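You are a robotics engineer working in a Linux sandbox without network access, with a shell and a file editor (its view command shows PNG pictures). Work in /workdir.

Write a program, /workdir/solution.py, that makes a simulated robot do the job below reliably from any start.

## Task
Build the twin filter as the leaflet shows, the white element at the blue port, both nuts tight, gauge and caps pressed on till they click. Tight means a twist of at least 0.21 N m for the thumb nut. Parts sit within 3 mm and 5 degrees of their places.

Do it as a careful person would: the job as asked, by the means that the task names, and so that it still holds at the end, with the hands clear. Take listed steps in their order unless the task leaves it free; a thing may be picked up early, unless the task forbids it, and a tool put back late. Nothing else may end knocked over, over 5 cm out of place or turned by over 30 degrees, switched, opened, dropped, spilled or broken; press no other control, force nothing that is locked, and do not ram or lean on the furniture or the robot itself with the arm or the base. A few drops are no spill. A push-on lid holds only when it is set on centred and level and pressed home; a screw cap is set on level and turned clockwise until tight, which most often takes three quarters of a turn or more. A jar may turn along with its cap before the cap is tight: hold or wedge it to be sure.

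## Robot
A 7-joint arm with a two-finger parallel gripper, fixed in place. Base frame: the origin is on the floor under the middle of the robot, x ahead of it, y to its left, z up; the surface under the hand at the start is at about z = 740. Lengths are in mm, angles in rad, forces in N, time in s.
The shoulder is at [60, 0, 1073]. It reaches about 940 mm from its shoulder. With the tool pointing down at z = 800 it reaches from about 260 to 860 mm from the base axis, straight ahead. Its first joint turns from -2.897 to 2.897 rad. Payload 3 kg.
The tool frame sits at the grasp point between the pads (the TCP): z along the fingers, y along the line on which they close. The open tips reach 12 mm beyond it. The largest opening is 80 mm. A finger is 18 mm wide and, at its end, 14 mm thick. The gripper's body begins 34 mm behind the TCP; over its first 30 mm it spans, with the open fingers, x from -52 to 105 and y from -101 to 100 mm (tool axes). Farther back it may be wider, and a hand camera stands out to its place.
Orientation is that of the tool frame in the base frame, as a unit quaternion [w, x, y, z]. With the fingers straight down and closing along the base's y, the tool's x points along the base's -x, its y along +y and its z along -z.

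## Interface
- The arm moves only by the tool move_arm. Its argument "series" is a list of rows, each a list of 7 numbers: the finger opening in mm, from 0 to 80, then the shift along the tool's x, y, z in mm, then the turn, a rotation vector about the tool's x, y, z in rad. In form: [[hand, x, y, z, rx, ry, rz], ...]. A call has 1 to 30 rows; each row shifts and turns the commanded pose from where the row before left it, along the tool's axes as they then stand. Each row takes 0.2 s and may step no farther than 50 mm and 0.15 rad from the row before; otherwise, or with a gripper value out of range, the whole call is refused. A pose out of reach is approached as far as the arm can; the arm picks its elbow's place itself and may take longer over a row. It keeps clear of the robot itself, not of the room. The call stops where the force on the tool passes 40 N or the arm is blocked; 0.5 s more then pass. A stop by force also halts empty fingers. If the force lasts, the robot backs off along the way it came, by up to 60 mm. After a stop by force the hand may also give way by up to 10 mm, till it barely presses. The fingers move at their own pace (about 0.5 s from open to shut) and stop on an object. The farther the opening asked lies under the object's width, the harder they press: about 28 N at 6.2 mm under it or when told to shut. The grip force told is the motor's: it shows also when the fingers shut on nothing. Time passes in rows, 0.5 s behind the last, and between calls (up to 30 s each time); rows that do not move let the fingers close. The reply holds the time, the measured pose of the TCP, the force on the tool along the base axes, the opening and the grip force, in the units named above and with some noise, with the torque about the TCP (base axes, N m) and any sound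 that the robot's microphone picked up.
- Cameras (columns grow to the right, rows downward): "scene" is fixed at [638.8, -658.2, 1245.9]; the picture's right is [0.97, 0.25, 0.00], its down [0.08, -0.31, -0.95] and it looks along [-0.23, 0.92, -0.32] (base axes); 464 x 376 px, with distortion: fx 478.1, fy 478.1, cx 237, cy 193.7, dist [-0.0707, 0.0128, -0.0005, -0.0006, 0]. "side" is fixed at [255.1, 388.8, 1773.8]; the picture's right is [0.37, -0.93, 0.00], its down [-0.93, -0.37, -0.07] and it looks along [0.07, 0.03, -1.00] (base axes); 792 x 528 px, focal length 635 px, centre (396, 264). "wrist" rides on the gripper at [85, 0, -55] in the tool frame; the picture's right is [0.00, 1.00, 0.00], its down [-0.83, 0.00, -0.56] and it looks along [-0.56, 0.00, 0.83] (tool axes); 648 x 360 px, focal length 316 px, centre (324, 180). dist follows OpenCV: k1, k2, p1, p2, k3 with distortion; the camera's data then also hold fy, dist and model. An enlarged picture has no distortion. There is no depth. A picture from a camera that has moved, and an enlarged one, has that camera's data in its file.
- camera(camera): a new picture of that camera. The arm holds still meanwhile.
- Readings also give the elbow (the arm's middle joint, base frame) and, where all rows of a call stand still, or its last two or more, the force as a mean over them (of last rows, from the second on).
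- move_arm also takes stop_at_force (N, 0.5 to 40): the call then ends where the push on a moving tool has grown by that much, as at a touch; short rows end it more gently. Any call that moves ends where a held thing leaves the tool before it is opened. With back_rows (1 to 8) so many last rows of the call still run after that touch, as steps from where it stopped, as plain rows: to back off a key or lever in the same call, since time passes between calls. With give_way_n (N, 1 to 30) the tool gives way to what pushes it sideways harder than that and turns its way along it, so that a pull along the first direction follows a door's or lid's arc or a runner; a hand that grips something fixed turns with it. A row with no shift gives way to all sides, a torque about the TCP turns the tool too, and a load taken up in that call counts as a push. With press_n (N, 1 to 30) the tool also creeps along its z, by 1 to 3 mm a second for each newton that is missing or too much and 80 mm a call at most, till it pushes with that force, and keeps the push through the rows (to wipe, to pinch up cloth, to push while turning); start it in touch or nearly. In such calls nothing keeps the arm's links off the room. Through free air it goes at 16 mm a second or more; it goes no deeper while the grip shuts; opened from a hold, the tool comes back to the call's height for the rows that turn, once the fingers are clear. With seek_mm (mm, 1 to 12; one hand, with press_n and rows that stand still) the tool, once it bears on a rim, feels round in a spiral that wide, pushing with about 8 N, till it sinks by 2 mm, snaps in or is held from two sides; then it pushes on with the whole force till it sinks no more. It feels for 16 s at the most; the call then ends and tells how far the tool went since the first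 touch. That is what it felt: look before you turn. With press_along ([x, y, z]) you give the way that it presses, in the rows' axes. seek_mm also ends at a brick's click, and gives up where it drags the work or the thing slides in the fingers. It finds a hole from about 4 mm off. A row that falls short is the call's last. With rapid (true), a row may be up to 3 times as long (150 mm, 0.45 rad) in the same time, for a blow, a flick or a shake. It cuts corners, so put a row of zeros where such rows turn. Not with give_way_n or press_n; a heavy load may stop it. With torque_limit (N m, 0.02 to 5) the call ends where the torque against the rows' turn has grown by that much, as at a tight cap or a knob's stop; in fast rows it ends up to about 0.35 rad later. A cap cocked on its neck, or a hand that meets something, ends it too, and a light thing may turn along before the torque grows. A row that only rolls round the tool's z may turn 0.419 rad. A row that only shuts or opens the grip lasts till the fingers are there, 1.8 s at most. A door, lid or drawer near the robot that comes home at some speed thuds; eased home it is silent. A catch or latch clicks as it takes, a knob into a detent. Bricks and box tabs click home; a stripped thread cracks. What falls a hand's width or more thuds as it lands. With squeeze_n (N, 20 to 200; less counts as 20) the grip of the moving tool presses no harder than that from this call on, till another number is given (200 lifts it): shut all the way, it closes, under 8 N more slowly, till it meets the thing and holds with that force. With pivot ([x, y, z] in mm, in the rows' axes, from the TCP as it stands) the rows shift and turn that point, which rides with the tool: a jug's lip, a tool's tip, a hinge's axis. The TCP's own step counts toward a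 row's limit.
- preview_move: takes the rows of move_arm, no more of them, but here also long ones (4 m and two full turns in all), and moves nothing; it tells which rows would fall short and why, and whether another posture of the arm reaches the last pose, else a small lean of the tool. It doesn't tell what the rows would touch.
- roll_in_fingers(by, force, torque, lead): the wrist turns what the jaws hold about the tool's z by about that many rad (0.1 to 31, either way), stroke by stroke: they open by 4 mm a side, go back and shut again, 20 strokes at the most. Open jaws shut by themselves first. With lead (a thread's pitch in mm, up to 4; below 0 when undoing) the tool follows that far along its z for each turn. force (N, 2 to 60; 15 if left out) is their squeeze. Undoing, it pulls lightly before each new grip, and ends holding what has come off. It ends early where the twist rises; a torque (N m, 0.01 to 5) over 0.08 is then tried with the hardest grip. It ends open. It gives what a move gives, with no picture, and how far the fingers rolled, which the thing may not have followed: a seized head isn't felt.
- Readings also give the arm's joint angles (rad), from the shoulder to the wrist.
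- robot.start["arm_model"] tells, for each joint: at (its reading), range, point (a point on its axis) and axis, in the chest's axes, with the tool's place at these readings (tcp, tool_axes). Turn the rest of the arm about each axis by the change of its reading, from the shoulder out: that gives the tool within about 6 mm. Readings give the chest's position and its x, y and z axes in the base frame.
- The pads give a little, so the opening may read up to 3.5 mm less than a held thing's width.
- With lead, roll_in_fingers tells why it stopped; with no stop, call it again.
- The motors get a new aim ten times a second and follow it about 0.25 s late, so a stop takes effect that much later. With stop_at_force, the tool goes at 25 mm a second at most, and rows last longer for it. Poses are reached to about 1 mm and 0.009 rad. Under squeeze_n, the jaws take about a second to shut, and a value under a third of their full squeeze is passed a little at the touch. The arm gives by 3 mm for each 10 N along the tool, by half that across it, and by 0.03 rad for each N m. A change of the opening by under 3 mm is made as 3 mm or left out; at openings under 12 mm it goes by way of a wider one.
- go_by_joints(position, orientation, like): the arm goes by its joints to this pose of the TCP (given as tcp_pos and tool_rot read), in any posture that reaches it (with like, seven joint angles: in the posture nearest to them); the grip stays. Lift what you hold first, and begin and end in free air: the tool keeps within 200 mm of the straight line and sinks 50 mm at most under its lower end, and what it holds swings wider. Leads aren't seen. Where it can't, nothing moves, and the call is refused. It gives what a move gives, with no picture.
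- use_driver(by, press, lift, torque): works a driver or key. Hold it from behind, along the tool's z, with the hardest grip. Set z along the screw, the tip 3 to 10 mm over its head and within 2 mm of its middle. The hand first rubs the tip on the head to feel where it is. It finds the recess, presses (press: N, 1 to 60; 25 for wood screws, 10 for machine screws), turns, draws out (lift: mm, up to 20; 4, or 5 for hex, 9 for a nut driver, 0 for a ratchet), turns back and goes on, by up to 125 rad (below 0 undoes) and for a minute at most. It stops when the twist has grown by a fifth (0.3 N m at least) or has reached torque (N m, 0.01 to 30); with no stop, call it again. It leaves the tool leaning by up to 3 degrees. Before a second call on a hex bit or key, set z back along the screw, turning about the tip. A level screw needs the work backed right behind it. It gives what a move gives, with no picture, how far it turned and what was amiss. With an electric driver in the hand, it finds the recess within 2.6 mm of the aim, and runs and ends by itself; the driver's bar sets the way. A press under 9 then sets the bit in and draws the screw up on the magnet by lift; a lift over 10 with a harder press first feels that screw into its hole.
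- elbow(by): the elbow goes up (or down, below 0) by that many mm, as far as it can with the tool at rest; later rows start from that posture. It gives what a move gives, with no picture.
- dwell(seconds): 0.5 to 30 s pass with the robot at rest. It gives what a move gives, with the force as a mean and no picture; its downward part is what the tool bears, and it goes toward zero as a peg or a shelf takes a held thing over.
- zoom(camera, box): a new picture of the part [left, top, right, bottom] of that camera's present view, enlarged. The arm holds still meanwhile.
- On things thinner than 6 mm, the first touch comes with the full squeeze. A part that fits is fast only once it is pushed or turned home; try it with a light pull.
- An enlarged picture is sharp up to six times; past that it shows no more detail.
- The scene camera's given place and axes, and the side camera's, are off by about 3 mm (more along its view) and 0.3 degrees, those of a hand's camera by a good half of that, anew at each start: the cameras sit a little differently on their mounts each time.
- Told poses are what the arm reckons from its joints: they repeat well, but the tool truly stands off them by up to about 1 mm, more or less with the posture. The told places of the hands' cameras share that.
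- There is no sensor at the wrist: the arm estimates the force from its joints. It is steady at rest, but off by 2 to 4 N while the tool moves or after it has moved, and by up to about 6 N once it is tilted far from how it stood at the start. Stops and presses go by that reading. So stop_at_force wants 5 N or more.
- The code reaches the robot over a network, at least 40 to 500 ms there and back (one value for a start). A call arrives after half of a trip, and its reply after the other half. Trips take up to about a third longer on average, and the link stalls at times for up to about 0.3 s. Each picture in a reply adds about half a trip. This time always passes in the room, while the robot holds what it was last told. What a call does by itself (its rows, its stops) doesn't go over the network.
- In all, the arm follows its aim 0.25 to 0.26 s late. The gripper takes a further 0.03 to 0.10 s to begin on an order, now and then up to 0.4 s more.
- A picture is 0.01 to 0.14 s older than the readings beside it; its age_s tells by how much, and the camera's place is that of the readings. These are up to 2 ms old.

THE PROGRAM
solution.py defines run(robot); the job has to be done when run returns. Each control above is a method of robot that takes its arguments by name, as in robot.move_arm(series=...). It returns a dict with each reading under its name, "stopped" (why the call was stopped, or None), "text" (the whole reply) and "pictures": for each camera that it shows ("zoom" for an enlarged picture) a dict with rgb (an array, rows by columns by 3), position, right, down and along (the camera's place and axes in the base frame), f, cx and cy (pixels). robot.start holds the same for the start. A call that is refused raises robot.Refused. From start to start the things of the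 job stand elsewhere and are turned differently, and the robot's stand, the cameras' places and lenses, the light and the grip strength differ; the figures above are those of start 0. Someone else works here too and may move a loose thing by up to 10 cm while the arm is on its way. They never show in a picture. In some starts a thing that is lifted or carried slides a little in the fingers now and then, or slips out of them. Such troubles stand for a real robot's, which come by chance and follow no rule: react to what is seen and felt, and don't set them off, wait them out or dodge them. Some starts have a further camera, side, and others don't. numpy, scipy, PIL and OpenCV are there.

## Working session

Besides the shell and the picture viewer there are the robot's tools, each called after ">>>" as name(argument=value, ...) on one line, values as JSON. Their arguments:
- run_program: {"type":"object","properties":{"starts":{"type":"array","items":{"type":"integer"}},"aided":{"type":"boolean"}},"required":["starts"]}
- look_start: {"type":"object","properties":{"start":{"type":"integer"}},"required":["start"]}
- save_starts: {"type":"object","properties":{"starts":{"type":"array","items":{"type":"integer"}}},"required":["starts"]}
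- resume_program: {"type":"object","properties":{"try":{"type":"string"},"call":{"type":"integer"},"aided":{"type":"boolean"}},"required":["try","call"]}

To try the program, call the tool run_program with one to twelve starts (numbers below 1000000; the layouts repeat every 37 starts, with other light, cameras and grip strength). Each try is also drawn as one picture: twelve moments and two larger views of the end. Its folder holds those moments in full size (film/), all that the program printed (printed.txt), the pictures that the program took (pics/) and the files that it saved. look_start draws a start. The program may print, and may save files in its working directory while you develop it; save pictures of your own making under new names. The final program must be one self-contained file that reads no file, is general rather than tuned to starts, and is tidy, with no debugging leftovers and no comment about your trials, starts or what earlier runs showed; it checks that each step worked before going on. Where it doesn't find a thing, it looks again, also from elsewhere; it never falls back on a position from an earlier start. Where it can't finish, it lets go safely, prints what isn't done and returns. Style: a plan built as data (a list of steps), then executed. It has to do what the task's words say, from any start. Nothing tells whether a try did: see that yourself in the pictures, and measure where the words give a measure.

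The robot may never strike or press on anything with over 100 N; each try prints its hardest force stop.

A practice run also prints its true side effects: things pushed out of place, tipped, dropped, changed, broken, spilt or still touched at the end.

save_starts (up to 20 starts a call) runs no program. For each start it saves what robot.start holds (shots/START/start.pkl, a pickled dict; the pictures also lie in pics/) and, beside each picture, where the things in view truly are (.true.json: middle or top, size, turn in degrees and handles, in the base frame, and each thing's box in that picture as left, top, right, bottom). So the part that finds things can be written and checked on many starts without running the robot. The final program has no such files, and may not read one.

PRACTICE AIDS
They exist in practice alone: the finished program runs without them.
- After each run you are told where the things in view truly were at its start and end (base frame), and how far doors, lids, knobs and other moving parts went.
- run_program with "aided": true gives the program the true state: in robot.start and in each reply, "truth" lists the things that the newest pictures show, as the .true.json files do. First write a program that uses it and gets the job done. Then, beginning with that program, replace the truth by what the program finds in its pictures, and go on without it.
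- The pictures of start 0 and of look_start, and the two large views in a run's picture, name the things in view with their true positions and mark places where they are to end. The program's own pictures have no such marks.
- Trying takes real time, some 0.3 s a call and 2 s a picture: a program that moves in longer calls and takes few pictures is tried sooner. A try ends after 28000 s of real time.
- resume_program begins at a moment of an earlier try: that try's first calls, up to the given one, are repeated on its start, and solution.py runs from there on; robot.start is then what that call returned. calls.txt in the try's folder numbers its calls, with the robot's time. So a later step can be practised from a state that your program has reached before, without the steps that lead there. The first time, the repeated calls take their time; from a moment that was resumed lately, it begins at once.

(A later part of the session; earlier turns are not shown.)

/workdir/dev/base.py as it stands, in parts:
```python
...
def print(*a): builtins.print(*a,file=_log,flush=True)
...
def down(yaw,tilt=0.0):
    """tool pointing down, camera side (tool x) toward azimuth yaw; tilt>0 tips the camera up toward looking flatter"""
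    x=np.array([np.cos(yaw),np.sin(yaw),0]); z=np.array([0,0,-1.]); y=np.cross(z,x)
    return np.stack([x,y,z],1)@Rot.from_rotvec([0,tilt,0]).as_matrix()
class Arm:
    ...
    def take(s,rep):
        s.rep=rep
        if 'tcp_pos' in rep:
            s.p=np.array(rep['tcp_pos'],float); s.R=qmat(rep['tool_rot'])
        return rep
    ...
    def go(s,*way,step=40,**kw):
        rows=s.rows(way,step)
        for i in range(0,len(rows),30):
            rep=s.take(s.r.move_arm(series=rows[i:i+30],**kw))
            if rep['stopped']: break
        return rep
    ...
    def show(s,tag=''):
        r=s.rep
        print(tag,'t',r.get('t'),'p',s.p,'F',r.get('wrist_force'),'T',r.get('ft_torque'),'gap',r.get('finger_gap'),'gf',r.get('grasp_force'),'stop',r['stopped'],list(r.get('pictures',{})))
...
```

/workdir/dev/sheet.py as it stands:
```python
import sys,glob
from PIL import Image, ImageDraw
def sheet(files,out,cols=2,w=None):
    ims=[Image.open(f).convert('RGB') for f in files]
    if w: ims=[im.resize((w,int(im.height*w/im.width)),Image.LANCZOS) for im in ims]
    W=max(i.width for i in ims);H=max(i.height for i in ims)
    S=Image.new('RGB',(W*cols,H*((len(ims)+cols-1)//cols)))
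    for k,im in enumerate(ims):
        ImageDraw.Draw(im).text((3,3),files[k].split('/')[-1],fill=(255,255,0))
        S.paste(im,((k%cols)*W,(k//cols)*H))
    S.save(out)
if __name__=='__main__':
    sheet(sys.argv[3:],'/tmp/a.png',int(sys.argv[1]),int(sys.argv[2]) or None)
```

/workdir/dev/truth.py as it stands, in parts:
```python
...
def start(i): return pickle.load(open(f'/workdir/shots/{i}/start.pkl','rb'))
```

>>> run_program(starts=[0,5], aided=true)

```text
start 0: the program ran to its end; ended at 34 s after 47 calls; force stops 0; side effects: none; picture: runs/006_start0/film.png
truly, at the start (base frame, mm): filter manifold middle [310.0, 423.0, 802.0], turned -45.0 degrees; seal ring middle [414.0, 590.0, 755.0], turned -52.0 degrees; support core middle [216.0, 308.0, 767.0], turned -69.0 degrees; white filter element middle [439.0, 272.0, 767.0], turned -27.0 degrees; polished tube middle [148.0, 436.0, 775.0], turned -123.0 degrees; tube lid middle [16.0, 565.0, 748.0], turned 36.0 degrees; seal ring middle [462.0, 529.0, 755.0], turned -52.0 degrees; support core middle [449.0, 166.0, 767.0], turned 115.0 degrees; black filter element middle [172.0, 610.0, 767.0], turned 28.0 degrees; polished tube middle [547.0, 301.0, 775.0], turned 160.0 degrees; tube lid middle [302.0, 222.0, 748.0], turned 88.0 degrees; thumb nut middle [298.0, 618.0, 749.0], turned -25.0 degrees; blue port cap middle [367.0, 650.0, 751.0], turned 63.0 degrees; thumb nut middle [589.0, 430.0, 749.0], turned -79.0 degrees; red port cap middle [553.0, 498.0, 751.0], turned 36.0 degrees; pressure gauge middle [636.0, 474.0, 756.0], turned -23.0 degrees
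truly, at the end (base frame, mm): filter manifold middle [310.0, 423.0, 802.0], turned -45.0 degrees; seal ring middle [414.0, 590.0, 755.0], turned -52.0 degrees; support core middle [216.0, 308.0, 767.0], turned -69.0 degrees; white filter element middle [439.0, 272.0, 767.0], turned -27.0 degrees; polished tube middle [148.0, 436.0, 775.0], turned -123.0 degrees; tube lid middle [16.0, 565.0, 748.0], turned 36.0 degrees; seal ring middle [462.0, 529.0, 755.0], turned -52.0 degrees; support core middle [449.0, 166.0, 767.0], turned 115.0 degrees; black filter element middle [172.0, 610.0, 767.0], turned 28.0 degrees; polished tube middle [547.0, 301.0, 775.0], turned 160.0 degrees; tube lid middle [302.0, 222.0, 748.0], turned 88.0 degrees; thumb nut middle [298.0, 618.0, 749.0], turned -25.0 degrees; blue port cap middle [367.0, 650.0, 751.0], turned 63.0 degrees; thumb nut middle [589.0, 430.0, 749.0], turned -79.0 degrees; red port cap middle [553.0, 498.0, 751.0], turned 36.0 degrees; pressure gauge middle [636.0, 474.0, 756.0], turned -23.0 degrees

start 5: the program ran to its end; ended at 32 s after 47 calls; force stops 0; side effects: none; picture: runs/006_start5/film.png
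truly, at the start (base frame, mm): filter manifold middle [524.0, 137.0, 802.0], turned -91.0 degrees; seal ring middle [664.0, 131.0, 755.0], turned -107.0 degrees; support core middle [406.0, 221.0, 767.0], turned 2.0 degrees; white filter element middle [595.0, -117.0, 767.0], turned 120.0 degrees; polished tube middle [713.0, 330.0, 775.0], turned 18.0 degrees; tube lid middle [496.0, 477.0, 748.0], turned -12.0 degrees; seal ring middle [640.0, 56.0, 755.0], turned -107.0 degrees; support core middle [467.0, -79.0, 767.0], turned 36.0 degrees; black filter element middle [481.0, 341.0, 767.0], turned -32.0 degrees; polished tube middle [698.0, -325.0, 775.0], turned 119.0 degrees; tube lid middle [409.0, -203.0, 748.0], turned 41.0 degrees; thumb nut middle [630.0, 308.0, 749.0], turned -116.0 degrees; blue port cap middle [648.0, 227.0, 751.0], turned -1.0 degrees; thumb nut middle [755.0, -124.0, 749.0], turned 49.0 degrees; red port cap middle [636.0, -30.0, 751.0], turned 132.0 degrees; pressure gauge middle [512.0, -253.0, 756.0], turned 105.0 degrees
truly, at the end (base frame, mm): filter manifold middle [524.0, 137.0, 802.0], turned -91.0 degrees; seal ring middle [664.0, 131.0, 755.0], turned -107.0 degrees; support core middle [406.0, 221.0, 767.0], turned 2.0 degrees; white filter element middle [595.0, -117.0, 767.0], turned 120.0 degrees; polished tube middle [713.0, 330.0, 775.0], turned 18.0 degrees; tube lid middle [496.0, 477.0, 748.0], turned -12.0 degrees; seal ring middle [640.0, 56.0, 755.0], turned -107.0 degrees; support core middle [467.0, -79.0, 767.0], turned 36.0 degrees; black filter element middle [481.0, 341.0, 767.0], turned -32.0 degrees; polished tube middle [698.0, -325.0, 775.0], turned 119.0 degrees; tube lid middle [409.0,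 -203.0, 748.0], turned 41.0 degrees; thumb nut middle [630.0, 308.0, 749.0], turned -116.0 degrees; blue port cap middle [648.0, 227.0, 751.0], turned -1.0 degrees; thumb nut middle [755.0, -124.0, 749.0], turned 49.0 degrees; red port cap middle [636.0, -30.0, 751.0], turned 132.0 degrees; pressure gauge middle [512.0, -253.0, 756.0], turned 105.0 degrees
```

```bash
cd /workdir; ls -la --time-style=full-iso runs/00[67]*; cat runs/006*/log.txt | cut -c1-170 ; python3 dev/sheet.py 3 0 $(ls runs/006*/pics/*zoom.png | sed -n '8,14p;29,35p')
```

```text
runs/006_start0:
total 27120
drwxr-xr-x 4 agent agent     4096 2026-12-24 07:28:38.355866830 +0000 .
drwxr-xr-x 8 agent agent     4096 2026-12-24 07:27:52.787868876 +0000 ..
-rw-r--r-- 1 agent agent      695 1970-01-01 00:00:00.000000000 +0000 calls.txt
-rw-r--r-- 1 agent agent 26611661 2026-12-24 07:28:32.815867078 +0000 data.pkl
drwxr-xr-x 2 agent agent     4096 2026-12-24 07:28:38.347866830 +0000 film
-rw-r--r-- 1 agent agent  1128900 1970-01-01 00:00:00.000000000 +0000 film.png
-rw-r--r-- 1 agent agent      806 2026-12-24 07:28:28.010487576 +0000 log.txt
drwxr-xr-x 2 agent agent     4096 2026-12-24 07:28:32.765592479 +0000 pics
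-rw-r--r-- 1 agent agent        0 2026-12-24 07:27:53.199293199 +0000 printed.txt
-rw-r--r-- 1 agent agent     3860 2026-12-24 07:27:52.792274084 +0000 solution.py

runs/006_start5:
total 27136
drwxr-xr-x 4 agent agent     4096 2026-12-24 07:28:35.159866973 +0000 .
drwxr-xr-x 8 agent agent     4096 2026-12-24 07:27:52.787868876 +0000 ..
-rw-r--r-- 1 agent agent      695 1970-01-01 00:00:00.000000000 +0000 calls.txt
-rw-r--r-- 1 agent agent 26611661 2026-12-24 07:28:29.679867219 +0000 data.pkl
drwxr-xr-x 2 agent agent     4096 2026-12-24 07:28:35.139866974 +0000 film
-rw-r--r-- 1 agent agent  1145574 1970-01-01 00:00:00.000000000 +0000 film.png
-rw-r--r-- 1 agent agent      798 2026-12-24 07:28:25.477352409 +0000 log.txt
drwxr-xr-x 2 agent agent     4096 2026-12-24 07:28:29.589956030 +0000 pics
-rw-r--r-- 1 agent agent        0 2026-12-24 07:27:52.975660438 +0000 printed.txt
-rw-r--r-- 1 agent agent     3860 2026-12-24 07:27:52.580720509 +0000 solution.py
 t 5.4 p [308.9 424.  930.3] F [0.6, 0.2, 3.2] T [-0.01, -0.17, 0.09] gap 80.0 gf 0.1 stop None []
[1.122, 0.051, -0.082, 2.414, 0.012, 0.674, 1.566]
-49.65972724696715 is not a number from 0 to 360
 t 10.6 p [310.2 423.3 930. ] F [-0.8, -0.9, -0.4] T [-0.01, -0.24, -0.07] gap 80.0 gf 0.0 stop None []
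[1.035, 0.052, 0.0, 2.41, 0.012, 0.681, -0.01]
 t 15.7 p [309.9 423.3 929.9] F [0.4, 0.7, 1.7] T [-0.25, -0.12, -0.16] gap 80.0 gf 0.1 stop None []
[0.956, 0.051, 0.082, 2.414, -0.017, 0.674, -1.562]
-64.43927411431619 is not a number from 0 to 360
 t 20.4 p [310.3 423.6 930.3] F [-1.4, 2.9, 1.1] T [-0.45, -0.23, -0.02] gap 80.0 gf 0.1 stop None []
[0.878, 0.052, 0.159, 2.409, -0.012, 0.682, -3.087]
 t 31.9 p [239.  301.7 897.2] F [0.8, 2.1, 2.0] T [-0.57, 0.02, -0.16] gap 80.0 gf 0.1 stop None []
 t 5.5 p [524.9 136.3 930.4] F [-0.7, 0.1, 1.4] T [0.26, 0.11, 0.21] gap 80.0 gf 0.0 stop None []
[0.476, 0.033, -0.19, 2.435, 0.009, 0.675, 1.567]
-51.33801615502685 is not a number from 0 to 360
 t 11.0 p [523.8 136.8 930.1] F [-0.3, 1.2, 0.6] T [-0.07, 0.13, 0.44] gap 80.0 gf 0.1 stop None []
[0.428, 0.031, -0.14, 2.44, -0.005, 0.672, -0.002]
 t 15.8 p [523.9 136.4 930. ] F [-0.3, 0.2, 1.2] T [-0.1, 0.08, 0.18] gap 80.0 gf 0.1 stop None []
[0.379, 0.028, -0.094, 2.443, 0.007, 0.663, -1.581]
-63.103960161466034 is not a number from 0 to 360
 t 20.3 p [524.  136.5 929.8] F [0.1, -0.6, 1.0] T [0.22, -0.11, 0.04] gap 80.0 gf 0.1 stop None []
[0.335, 0.033, -0.049, 2.436, 0.0, 0.675, -3.098]
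 t 30.0 p [399.6 100.6 997.4] F [-0.7, -0.5, 0.5] T [0.2, 0.06, 0.23] gap 80.0 gf 0.1 stop None []
```

View /tmp/a.png

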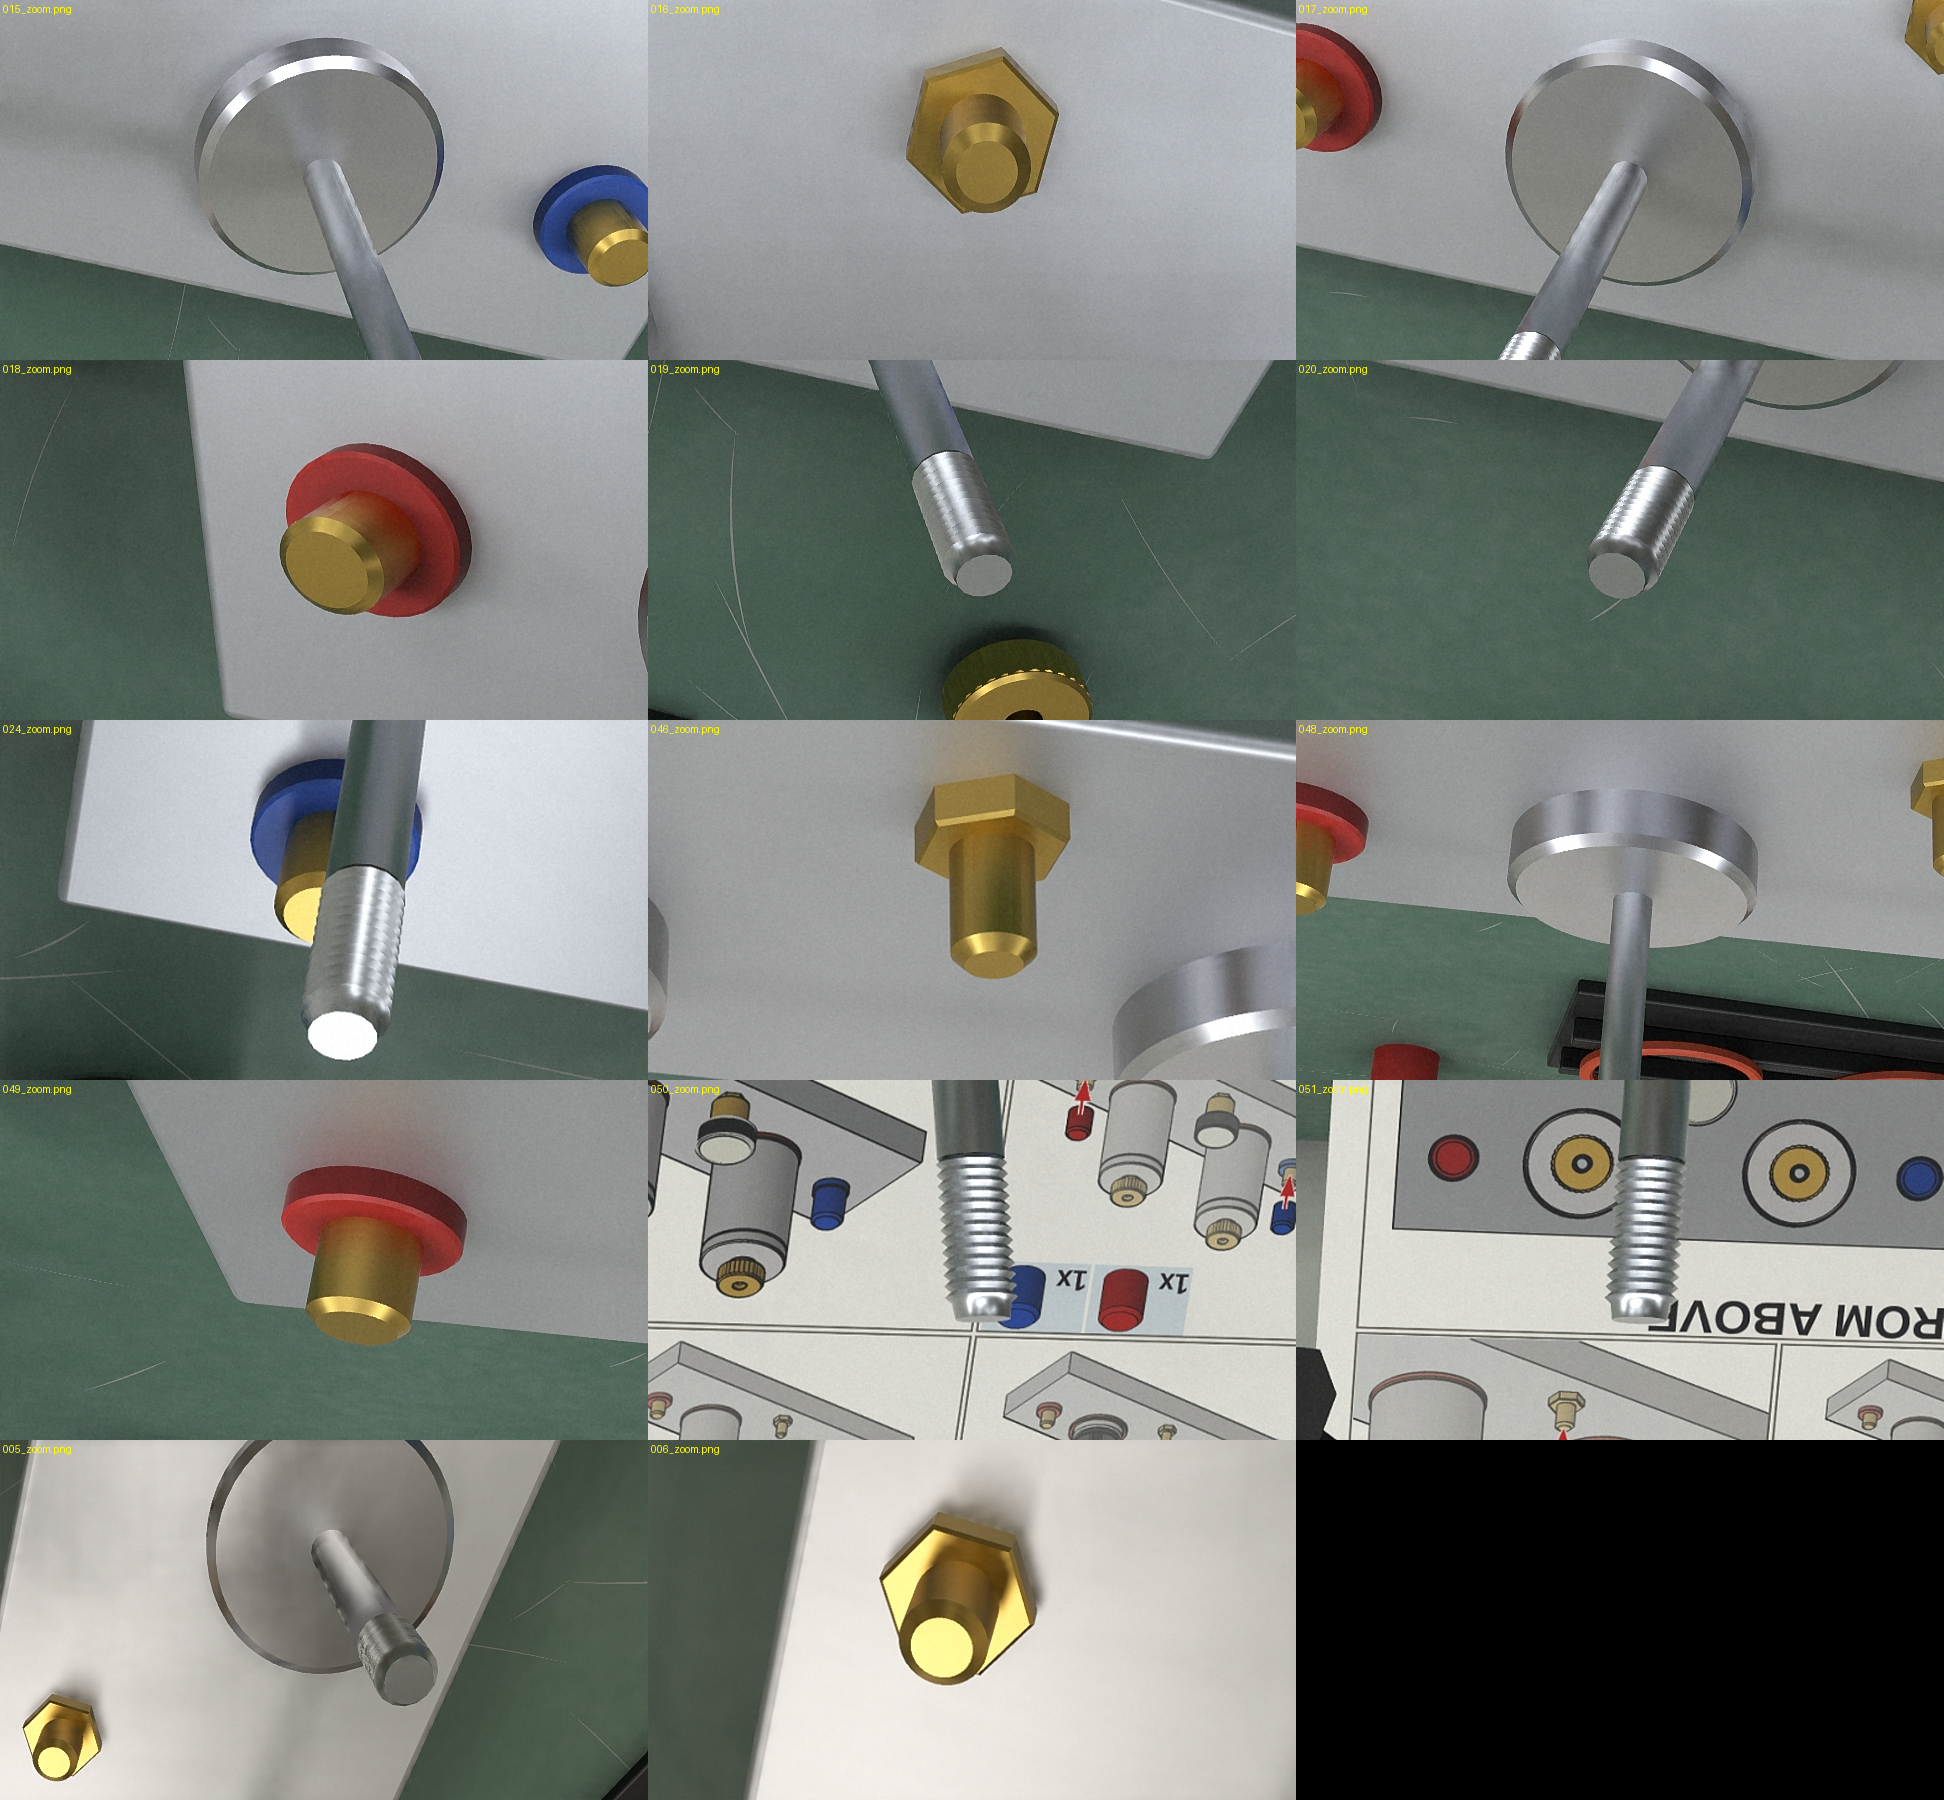

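```bash
cd /workdir; cat > dev/fitgeo.py <<'E'
import pickle,numpy as np,cv2,sys
from scipy.spatial.transform import Rotation as Rot
from scipy.optimize import least_squares
from scipy.ndimage import gaussian_filter1d
np.set_printoptions(precision=2,suppress=True,linewidth=200)
def cam(d,x):
    p=d['pic']; C=np.stack([p['right'],p['down'],p['along']],1); R=d['R']
    return np.array(p['position'])+R@x[:3], R@Rot.from_rotvec(x[3:6]/300).as_matrix()@R.T@C
def proj(d,x,P):
    o,C=cam(d,x); v=(P-o)@C; p=d['pic']
    return v[...,:2]/v[...,2:]*p['f']+[p['cx'],p['cy']]
def back(d,x,u,z):
    o,C=cam(d,x); p=d['pic']; v=np.concatenate([(u-[p['cx'],p['cy']])/p['f'],np.ones(u.shape[:-1]+(1,))],-1)@C.T
    return o+v*((z-o[2])/v[...,2:])
run,m0=sys.argv[1],np.array(eval(sys.argv[2]),float)
D=pickle.load(open(run+'/data.pkl','rb'))
D=[d for d in D if d['P'] is not None]
sites=np.array([[-120,10],[-55,10],[0,-28],[55,10],[120,10]],float)
# name, sites, r, z
circ=[('niptop',[0,4],4.8,783),('gtop',[2],3,787),('boss',[1,3],22.3,777),('stud',[1,3],3,863),('collar',[0,4],12,768)]
x=np.concatenate([np.zeros(6),m0,sites.ravel(),np.array([[c[2],c[3]] for c in circ]).ravel()])
def centre(x,k):
    a=np.radians(x[8]); M=np.array([[np.cos(a),-np.sin(a)],[np.sin(a),np.cos(a)]])
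    return x[6:8]+M@x[9+2*k:11+2*k]
def draw(x,idx):
    ims=[]
    for i in idx:
        d=D[i]; im=d['pic']['rgb'].copy()
        for j,c in enumerate(circ):
            for k in c[1]:
                t=np.linspace(0,2*np.pi,40); r,z=x[19+2*j:21+2*j]
                P=np.stack([*(centre(x,k)[:,None]+r*np.array([np.cos(t),np.sin(t)])),np.full(40,z)],1)
                for u in proj(d,x,P): cv2.circle(im,tuple(np.round((u-.5)*4).astype(int).tolist()),4,(0,255,0),-1,shift=2)
        ims.append(im[:,124:524])
    while len(ims)%4: ims.append(ims[0]*0)
    cv2.imwrite('/tmp/a.png',np.vstack([np.hstack(ims[i:i+4]) for i in range(0,len(ims),4)])[...,::-1])
if len(sys.argv)>3: 
    draw(x,[6,7,8,9,10,11,12,20,26,27,28,29,30,31,32]); sys.exit()
for it,w in enumerate([3,2.5,2,1.5,1,.8,.6,.6]):
    obs=[]
    for d in D:
        im=d['pic']['rgb'].astype(np.float32)
        for j,c in enumerate(circ):
            for k in c[1]:
                t=np.linspace(0,2*np.pi,48,endpoint=False); r,z=x[19+2*j:21+2*j]; s=np.arange(-w,w+.01,.05)
                e=np.stack([np.cos(t),np.sin(t),0*t],1)
                P=np.array([*centre(x,k),z])+e[:,None]*(r+s)[None,:,None]
                u=proj(d,x,P)
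                if u.min()<1 or u[...,0].max()>647 or u[...,1].max()>359: continue
                pr=cv2.remap(im,(u-.5).astype(np.float32),None,cv2.INTER_LINEAR)
                g=np.linalg.norm(gaussian_filter1d(pr,2,axis=1,order=1,mode='nearest'),axis=2)
                b=g.argmax(1); ok=(b>1)&(b<len(s)-2)&(g.max(1)>1.5)
                obs.append((d,j,k,u[np.arange(48),b][ok]))
    x0=x.copy()
    def res(x):
        o=[np.linalg.norm(back(d,x,u,x[20+2*j])[:,:2]-centre(x,k),axis=1)-x[19+2*j] for d,j,k,u in obs]
        S=x[9:19].reshape(5,2)
        return np.concatenate(o+[[(x[6]-m0[0])*.0,(S[0,0]+S[4,0])*30,(S[0,1]-S[4,1])*30,(S[0,1]-10)*30,(x[26]-863)*0.01],(x-x0)*(0.5 if it<4 else 0.01)])
    r=least_squares(res,x,loss='cauchy',f_scale=w/4); x=r.x
    print(w,np.median(abs(r.fun)),x[:9],x[9:19],x[19:])
draw(x,[6,7,8,9,10,11,12,20,26,27,28,29,30,31,32])
E
python3 dev/fitgeo.py runs/006_start0 "[310,423,-45]" d
```

```text
(no output)
```

View /tmp/a.png

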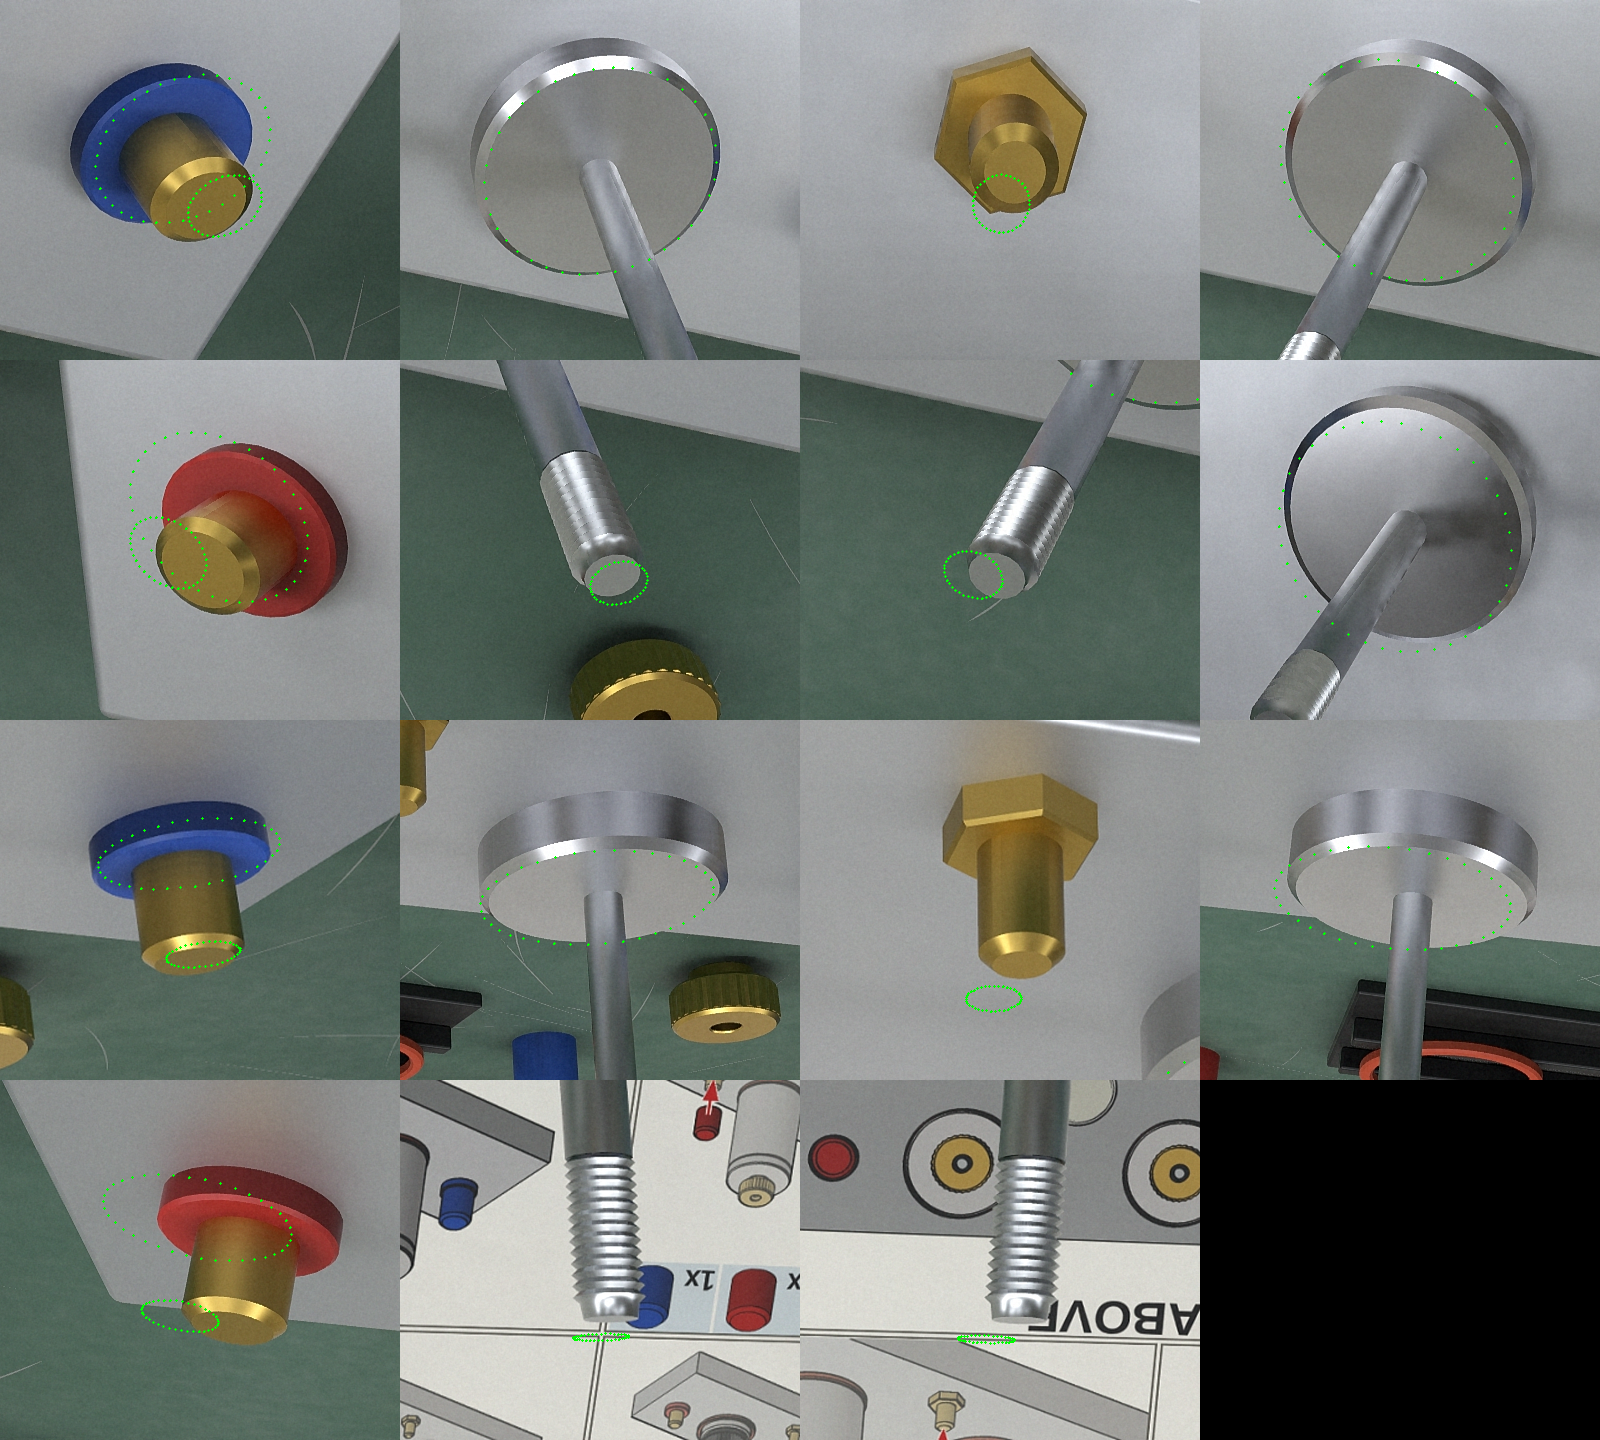

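```bash
cd /workdir; sed -i 's/\[\[-120,10\],\[-55,10\],\[0,-28\],\[55,10\],\[120,10\]\]/[[-115,10],[-53.5,10],[0,-30],[53.5,10],[115,10]]/; s/4.8,783/4.8,784/; s/3,787/3,784/; s/12,768/11.7,770/' dev/fitgeo.py; python3 dev/fitgeo.py runs/006_start5 "[524,137,-91]" | tail -2;  python3 dev/fitgeo.py runs/006_start0 "[310,423,-45]" | tail -3
```

```text
0.6 0.05884813185851767 [  0.02   1.38  -1.01   0.47   0.11   1.04 526.08 135.97 -90.97] [-117.76   10.    -54.92   10.02   -0.03  -31.96   54.85   10.02  117.76   10.  ] [  6.81 782.91   3.34 784.54  22.47 776.43   3.04 862.55  12.16 765.81]
0.6 0.05633014740575004 [  0.04   1.39  -1.04   0.48   0.08   1.04 526.08 135.96 -90.97] [-117.77   10.    -54.93   10.01   -0.03  -31.96   54.86   10.02  117.77   10.  ] [  6.81 782.94   3.33 784.52  22.47 776.45   3.04 862.57  12.05 765.63]
0.8 0.18342153851788268 [-74.14   0.84 231.91   7.43  18.58   7.38 303.9  419.   -45.34] [-19.46  10.    -8.26  10.52   1.2    2.51   9.87  10.11  19.46  10.  ] [  1.1  717.92   1.07 717.49   3.84 715.79   0.57 734.71   2.19 715.27]
0.6 0.1410645575394287 [-75.01   0.99 234.91   8.43  19.27   8.37 303.73 419.   -45.52] [-18.29  10.    -7.55  10.53   1.37   2.94   9.5   10.12  18.29  10.  ] [  1.04 717.04   1.03 716.67   3.5  715.07   0.55 733.09   2.02 714.53]
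0.6 0.12656528455080956 [-75.85   1.07 237.76   8.75  20.77  10.54 303.56 419.02 -45.87] [-17.21  10.    -6.91  10.62   1.52   3.34   8.99  10.1   17.21  10.  ] [  0.97 716.11   0.96 715.76   3.29 714.21   0.48 731.35   1.89 713.67]
```

View /tmp/a.png

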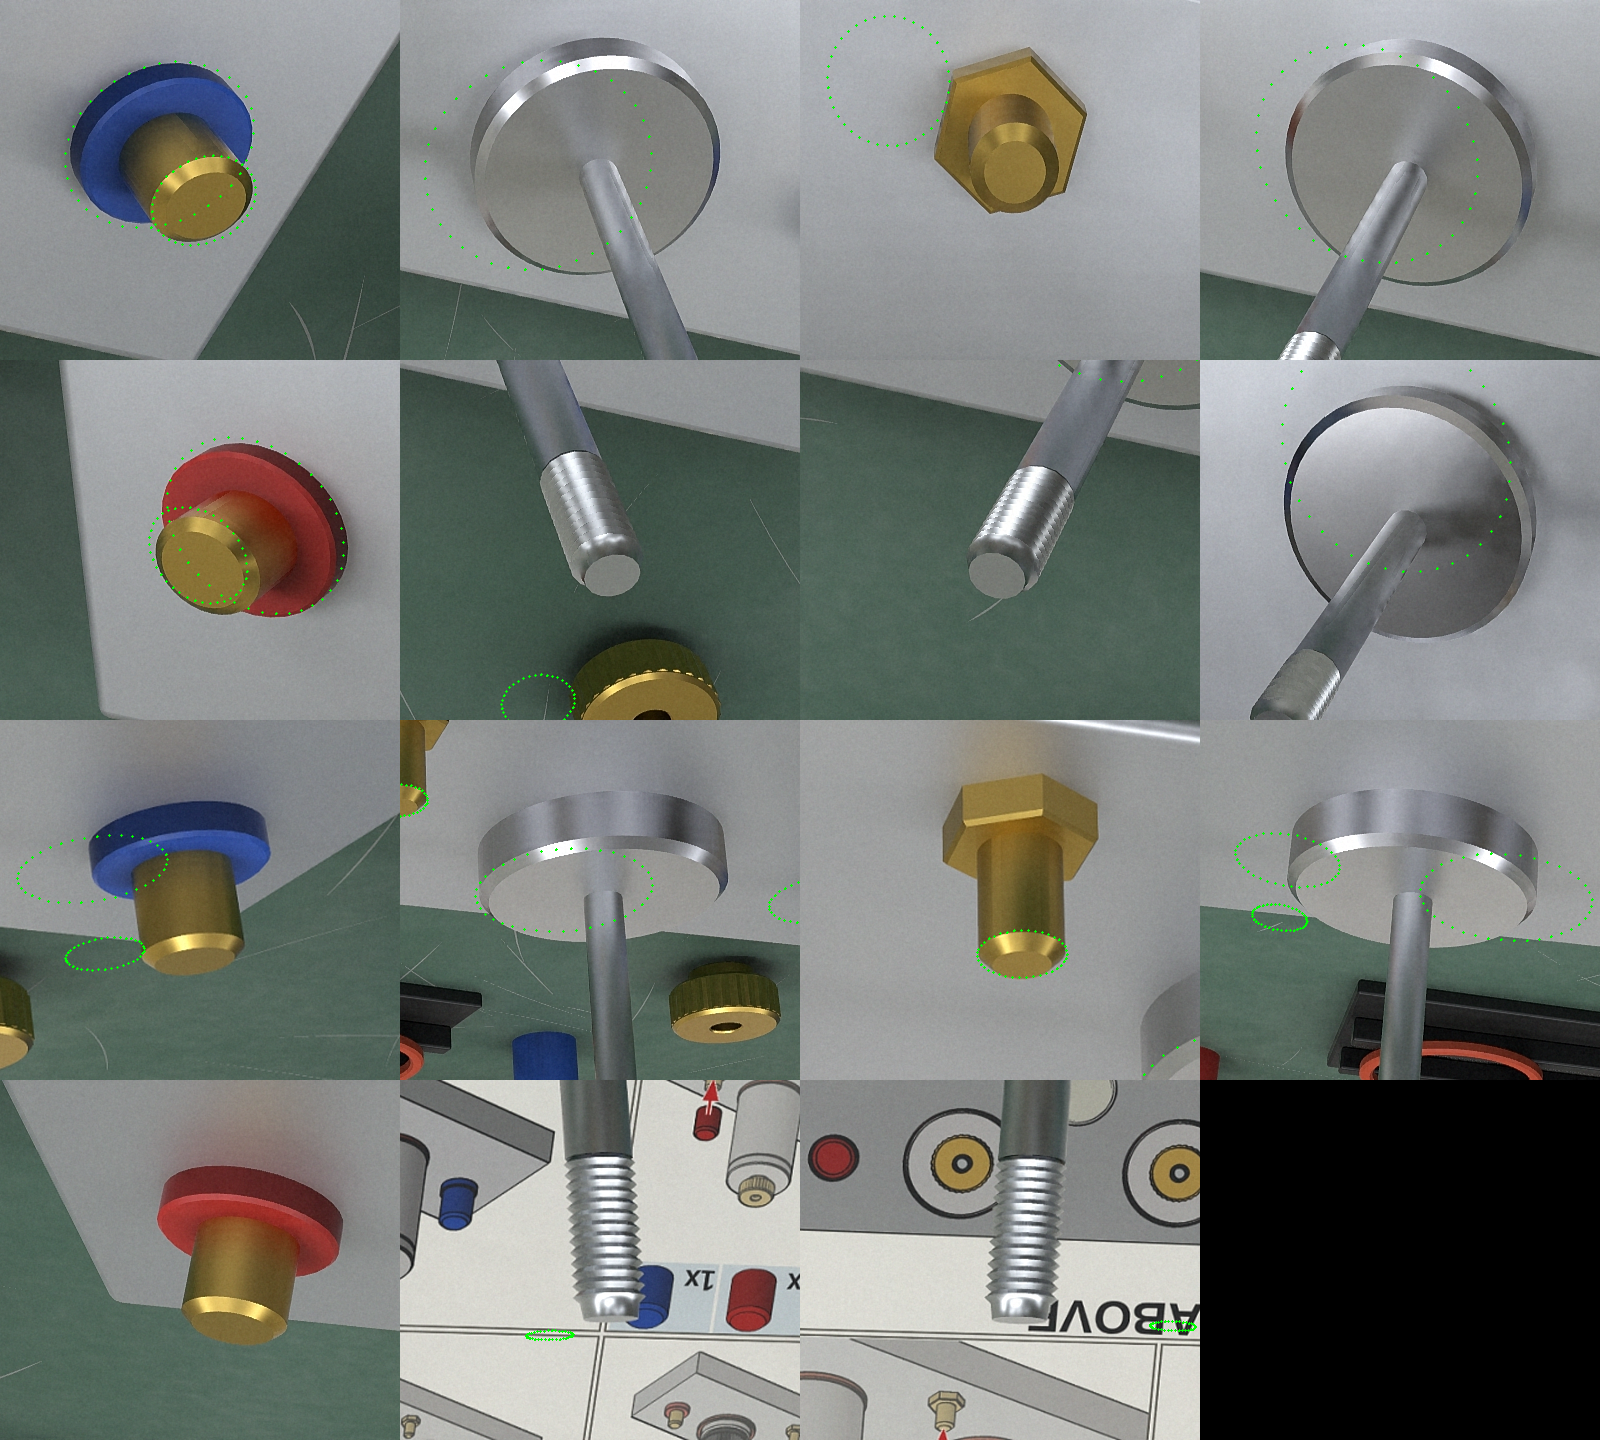

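```bash
cd /workdir; python3 - <<'E'
s=open('dev/fitgeo.py').read()
s=s.replace("[[-115,10],[-53.5,10],[0,-30],[53.5,10],[115,10]]","[[-118,12],[-55,12],[0,-30],[55,12],[118,12]]").replace("S[0,1]-10","S[0,1]-12")
s=s.replace("circ=[('niptop',[0,4],4.8,784),('gtop',[2],3,784),('boss',[1,3],22.3,777),('stud',[1,3],3,863),('collar',[0,4],11.7,770)]",
"circ=[('niptop',[0,4],5.3,785),('gtop',[2],3.3,785),('boss',[1,3],22.5,777),('stud',[1,3],3,863),('collar',[0,4],12,770),('collarbase',[0,4],12,765.5),('bosschamf',[1,3],24.5,775),('bossbase',[1,3],24.5,765.5),('nipch',[0,4],6.8,783.5),('gch',[2],4.8,783.5)]")
s=s.replace("(x[26]-863)*0.01","(x[26]-863)*30,(S[4,0]-118)*3")
s=s.replace("[3,2.5,2,1.5,1,.8,.6,.6]","[2.5,2,1.5,1,.8,.6,.5,.4]")
s=s.replace("for j,c in enumerate(circ):\n            for k in c[1]:\n                t=np.linspace(0,2*np.pi,48","for j,c in enumerate(circ[:4] if it<4 else circ):\n            for k in c[1]:\n                t=np.linspace(0,2*np.pi,48")
s=s.replace("(0.5 if it<4 else 0.01)","np.where((np.arange(len(x))>8)&(it<3),30,0.05)")
s=s.replace("obs.append((d,j,k","ok&=(('base' not in c[0])|(e@(d['pic']['position']-P[0,0])>60))\n                obs.append((d,j,k")
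open('dev/fitgeo.py','w').write(s)
E
python3 dev/fitgeo.py runs/006_start5 "[524,137,-91]" | tail -2;  python3 dev/fitgeo.py runs/006_start0 "[310,423,-45]" | tail -2
```

```text
0.5 0.04881202070628765 [ -0.     1.45  -0.99   0.53   0.11   1.11 524.08 136.   -90.99] [-117.76   12.    -54.91   12.01   -0.03  -29.93   54.85   12.02  117.76   12.  ] [  5.32 784.47   3.32 784.48  22.47 776.44   3.03 862.55  11.96 769.8   11.96 765.45  24.25 774.59  24.27 765.42   6.8  782.91   4.81 782.91]
0.4 0.04440221201469452 [ -0.05   1.44  -0.95   0.51   0.18   1.11 524.08 136.   -90.99] [-117.74   12.    -54.91   12.02   -0.02  -29.92   54.85   12.02  117.74   12.  ] [  5.31 784.42   3.32 784.43  22.46 776.39   3.03 862.52  11.96 769.76  11.96 765.42  24.25 774.54  24.27 765.38   6.8  782.87   4.81 782.87]
0.5 0.11368421096871018 [ -5.97   1.09  11.44   1.78   1.54   4.06 308.81 422.62 -45.57] [-110.84   12.    -50.92   12.49    0.41  -27.06   51.81   12.06  110.84   12.  ] [  5.04 781.83   3.12 781.64  21.15 774.09   2.91 856.68  11.32 767.26  11.27 763.07  22.69 771.9   22.73 763.26   6.39 779.53   4.52 780.05]
0.4 0.0896768499590368 [ -6.17   1.22  12.47   1.9    1.33   4.2  308.8  422.55 -45.58] [-110.43   12.    -50.83   12.54    0.37  -26.87   51.61   12.09  110.43   12.  ] [  5.   781.69   3.1  781.4   21.04 773.81   2.9  856.21  11.28 767.1   11.26 762.96  22.63 771.7   22.67 763.13   6.36 779.31   4.5  779.91]
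```

```bash
cd /workdir; cat > dev/fit2.py <<'E'
exec(open('dev/fitgeo.py').read().split("run,m0=")[0])
run,m0=sys.argv[1],np.array(eval(sys.argv[2]),float)
D=pickle.load(open(run+'/data.pkl','rb'))
D=[d for d in D if d['P'] is not None]
sites=np.array([[-118,12],[-55,12],[0,-30],[55,12],[118,12]],float)
circ=[([0,4],5.3,785),([2],3.3,785),([1,3],22.5,777),([1,3],3,863)]
def centre(x,k):
    a=np.radians(x[8]); M=np.array([[np.cos(a),-np.sin(a)],[np.sin(a),np.cos(a)]])
    return x[6:8]+M@sites[k]
x=np.concatenate([np.zeros(6),m0,[0]])
def find(d,c,r,z,rng):
    im=cv2.GaussianBlur(d['pic']['rgb'].astype(np.float32),(0,0),1)
    s=np.arange(-r-rng-1,r+rng+1.01,.1); X,Y=np.meshgrid(s,s)
    u=proj(d,np.zeros(6),np.stack([X+c[0],Y+c[1],X*0+z],-1))
    W=cv2.remap(im,(u-.5).astype(np.float32),None,cv2.INTER_LINEAR)
    gx,gy=cv2.Sobel(W,-1,1,0)/8,cv2.Sobel(W,-1,0,1)/8
    n=int(rng*10); h=len(s)//2; S=0
    for t in np.linspace(0,2*np.pi,60,endpoint=False):
        i,j=h+int(round(10*r*np.sin(t))),h+int(round(10*r*np.cos(t)))
        S=S+np.minimum(np.linalg.norm((gx*np.cos(t)+gy*np.sin(t))[i-n:i+n+1,j-n:j+n+1],axis=2),4)
    i,j=np.unravel_index(S.argmax(),S.shape)
    return np.array([c[0]+(j-n)/10,c[1]+(i-n)/10,z]),S.max()/60
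obs=[]
for d in D:
    for ks,r,z in circ:
        for k in ks:
            c=centre(x,k); u=proj(d,x,np.array([*c,z]))
            if abs(u[0]-324)<120 and abs(u[1]-180)<100 and np.linalg.norm(d['P'][:2]-c)<15 and abs(d['P'][2]-z)<20 and d['R'][2,2]<-.95:
                P,s=find(d,c,r,z,5); obs.append((d,k,z,proj(d,np.zeros(6),P),s))
def res(x): return np.concatenate([(back(d,x,u,z+x[9])[:2]-centre(x,k)) for d,k,z,u,s in obs]+[x[:3]*.05,x[3:6]*.1,x[9:]*.05])
r=least_squares(res,x,loss='soft_l1',f_scale=.3); print(r.x)
for o,e in zip(obs,r.fun[:-7].reshape(-1,2)): print(o[1],o[2],round(o[4],1),e,o[0]['pic']['age_s'])
E
python3 dev/fit2.py runs/006_start0 "[310,423,-45]"; python3 dev/fit2.py runs/006_start5 "[524,137,-91]"
```

```text
[  1.09  -1.15  -2.47  -0.25  -0.97   0.33 309.94 422.98 -45.    -1.42]
1 777 2.7 [0.05 0.82] 0.044
2 785 4.0 [-0.22  0.  ] 0.04
3 777 3.0 [-0.38 -0.39] 0.046
4 785 3.9 [-0.04  0.24] 0.018
1 863 3.9 [-0.04 -0.06] 0.024
3 863 4.0 [-0.02  0.04] 0.03
0 785 3.5 [-0.16 -0.1 ] 0.029
1 777 3.1 [0.37 0.2 ] 0.021
2 785 3.8 [-0.13  0.04] 0.04
3 777 3.2 [ 0.59 -0.12] 0.023
4 785 3.7 [0.12 0.14] 0.029
1 863 4.0 [-0.05  0.19] 0.021
3 863 4.0 [0.09 0.19] 0.027
0 785 3.3 [ 0.07 -0.16] 0.049
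1 777 3.3 [-0.06  0.07] 0.022
2 785 4.0 [-0.05 -0.13] 0.027
1 863 4.0 [ 0.17 -0.16] 0.022
3 863 4.0 [ 0.23 -0.04] 0.047
0 785 4.0 [ 0.01 -0.1 ] 0.038
1 777 3.2 [-0.46  0.38] 0.03
2 785 4.0 [-0.15 -0.21] 0.036
3 777 3.5 [ 0.07 -0.59] 0.018
4 785 4.0 [-0.12 -0.19] 0.034
1 863 3.7 [0.34 0.  ] 0.049
3 863 3.7 [-0.02  0.19] 0.032
[  0.17   1.17   0.24   0.6    0.02   0.09 524.06 135.96 -90.79  -1.95]
1 777 2.8 [-0.13  0.18] 0.043
2 785 4.0 [ 0.03 -0.17] 0.019
3 777 3.4 [-0.08 -0.03] 0.039
4 785 4.0 [-0.09 -0.04] 0.025
1 863 3.9 [0.04 0.15] 0.034
3 863 4.0 [ 0.   -0.28] 0.031
0 785 3.5 [-0.   -0.04] 0.03
1 777 3.1 [0.08 0.12] 0.04
2 785 3.8 [-0.01  0.12] 0.05
3 777 3.2 [0.14 0.18] 0.046
4 785 3.8 [0.08 0.17] 0.032
1 863 4.0 [-0.04  0.1 ] 0.038
3 863 4.0 [0.27 0.04] 0.035
0 785 3.1 [ 0.16 -0.29] 0.042
1 777 3.7 [-0.04 -0.04] 0.018
2 785 4.0 [ 0.05 -0.34] 0.048
1 863 4.0 [-0.08 -0.36] 0.03
3 863 4.0 [-0.02 -0.16] 0.037
0 785 4.0 [-0.13 -0.04] 0.048
1 777 3.6 [0.19 0.21] 0.024
2 785 4.0 [-0.08 -0.01] 0.03
3 777 3.7 [-0.3  -0.05] 0.04
4 785 4.0 [-0.11  0.  ] 0.05
1 863 3.7 [0.01 0.28] 0.026
3 863 3.7 [0.07 0.09] 0.022
```

```bash
cd /workdir; cat > dev/e4.py <<'E'
def run(robot):
    a=Arm(robot)
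    sc=robot.start['pictures']['scene']
    data=[]
    def zscene(P,half):
        u=proj(sc,P); z=(np.array(P)-sc['position'])@sc['along']; h=half*sc['f']/z
        r=robot.zoom(camera='scene',box=[max(0,u[0]-h*1.22),max(0,u[1]-h),min(464,u[0]+h*1.22),min(376,u[1]+h)])
        data.append(dict(pic=r['pictures']['zoom'],p=a.p,R=a.R,g=a.rep['finger_gap']))
    def azi(p): return np.arctan2(p[1],p[0]-60)
    S=np.array([470,100,1080.])
    d=S-sc['position']; cy=np.arctan2(-d[1],-d[0]); el=np.arctan2(-d[2],np.hypot(*d[:2]))
    a.go(([300,300,1080],down(4)),(S,down(cy+np.pi*1.5)))
    for yaw in (1.5,1.0,0.5):
        R=down(cy+np.pi*yaw); ax=np.array([-np.sin(cy),np.cos(cy),0]); R=Rot.from_rotvec(-ax*el).as_matrix()@R
        a.go((S,R)); a.show(); 
        zscene(a.p-a.R[:,2]*95,130)
        for o in ([0,0,-20],[0,60,-50],[0,-60,-50]) if yaw==1 else ([0,0,-20],[70,0,-60],[-30,0,-60]):
            zscene(a.p+a.R@o,55)
    a.go((S,down(cy+np.pi)))
    # small steps
    for i in range(3): a.take(robot.move_arm(series=[[80,0,0,0,0,0,0]])); a.show('zero')
    for i in range(6): a.take(robot.move_arm(series=[[80,0.3,0,0,0,0,0]])); a.show('x.3')
    for i in range(6): a.take(robot.move_arm(series=[[80,-0.3,0,0,0,0,0]])); a.show('x-.3')
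    for k in range(4):
        tgt=S+np.random.uniform(-80,80,3); R=down(cy+np.pi+np.random.uniform(-.5,.5))
        for i in range(4):
            a.go((tgt,R)); print('err',a.p-tgt,1000*Rot.from_matrix(a.R@R.T).as_rotvec())
    pickle.dump(data,open('data.pkl','wb'))
E
cat dev/base.py dev/e4.py > solution.py
```

```text
(no output)
```

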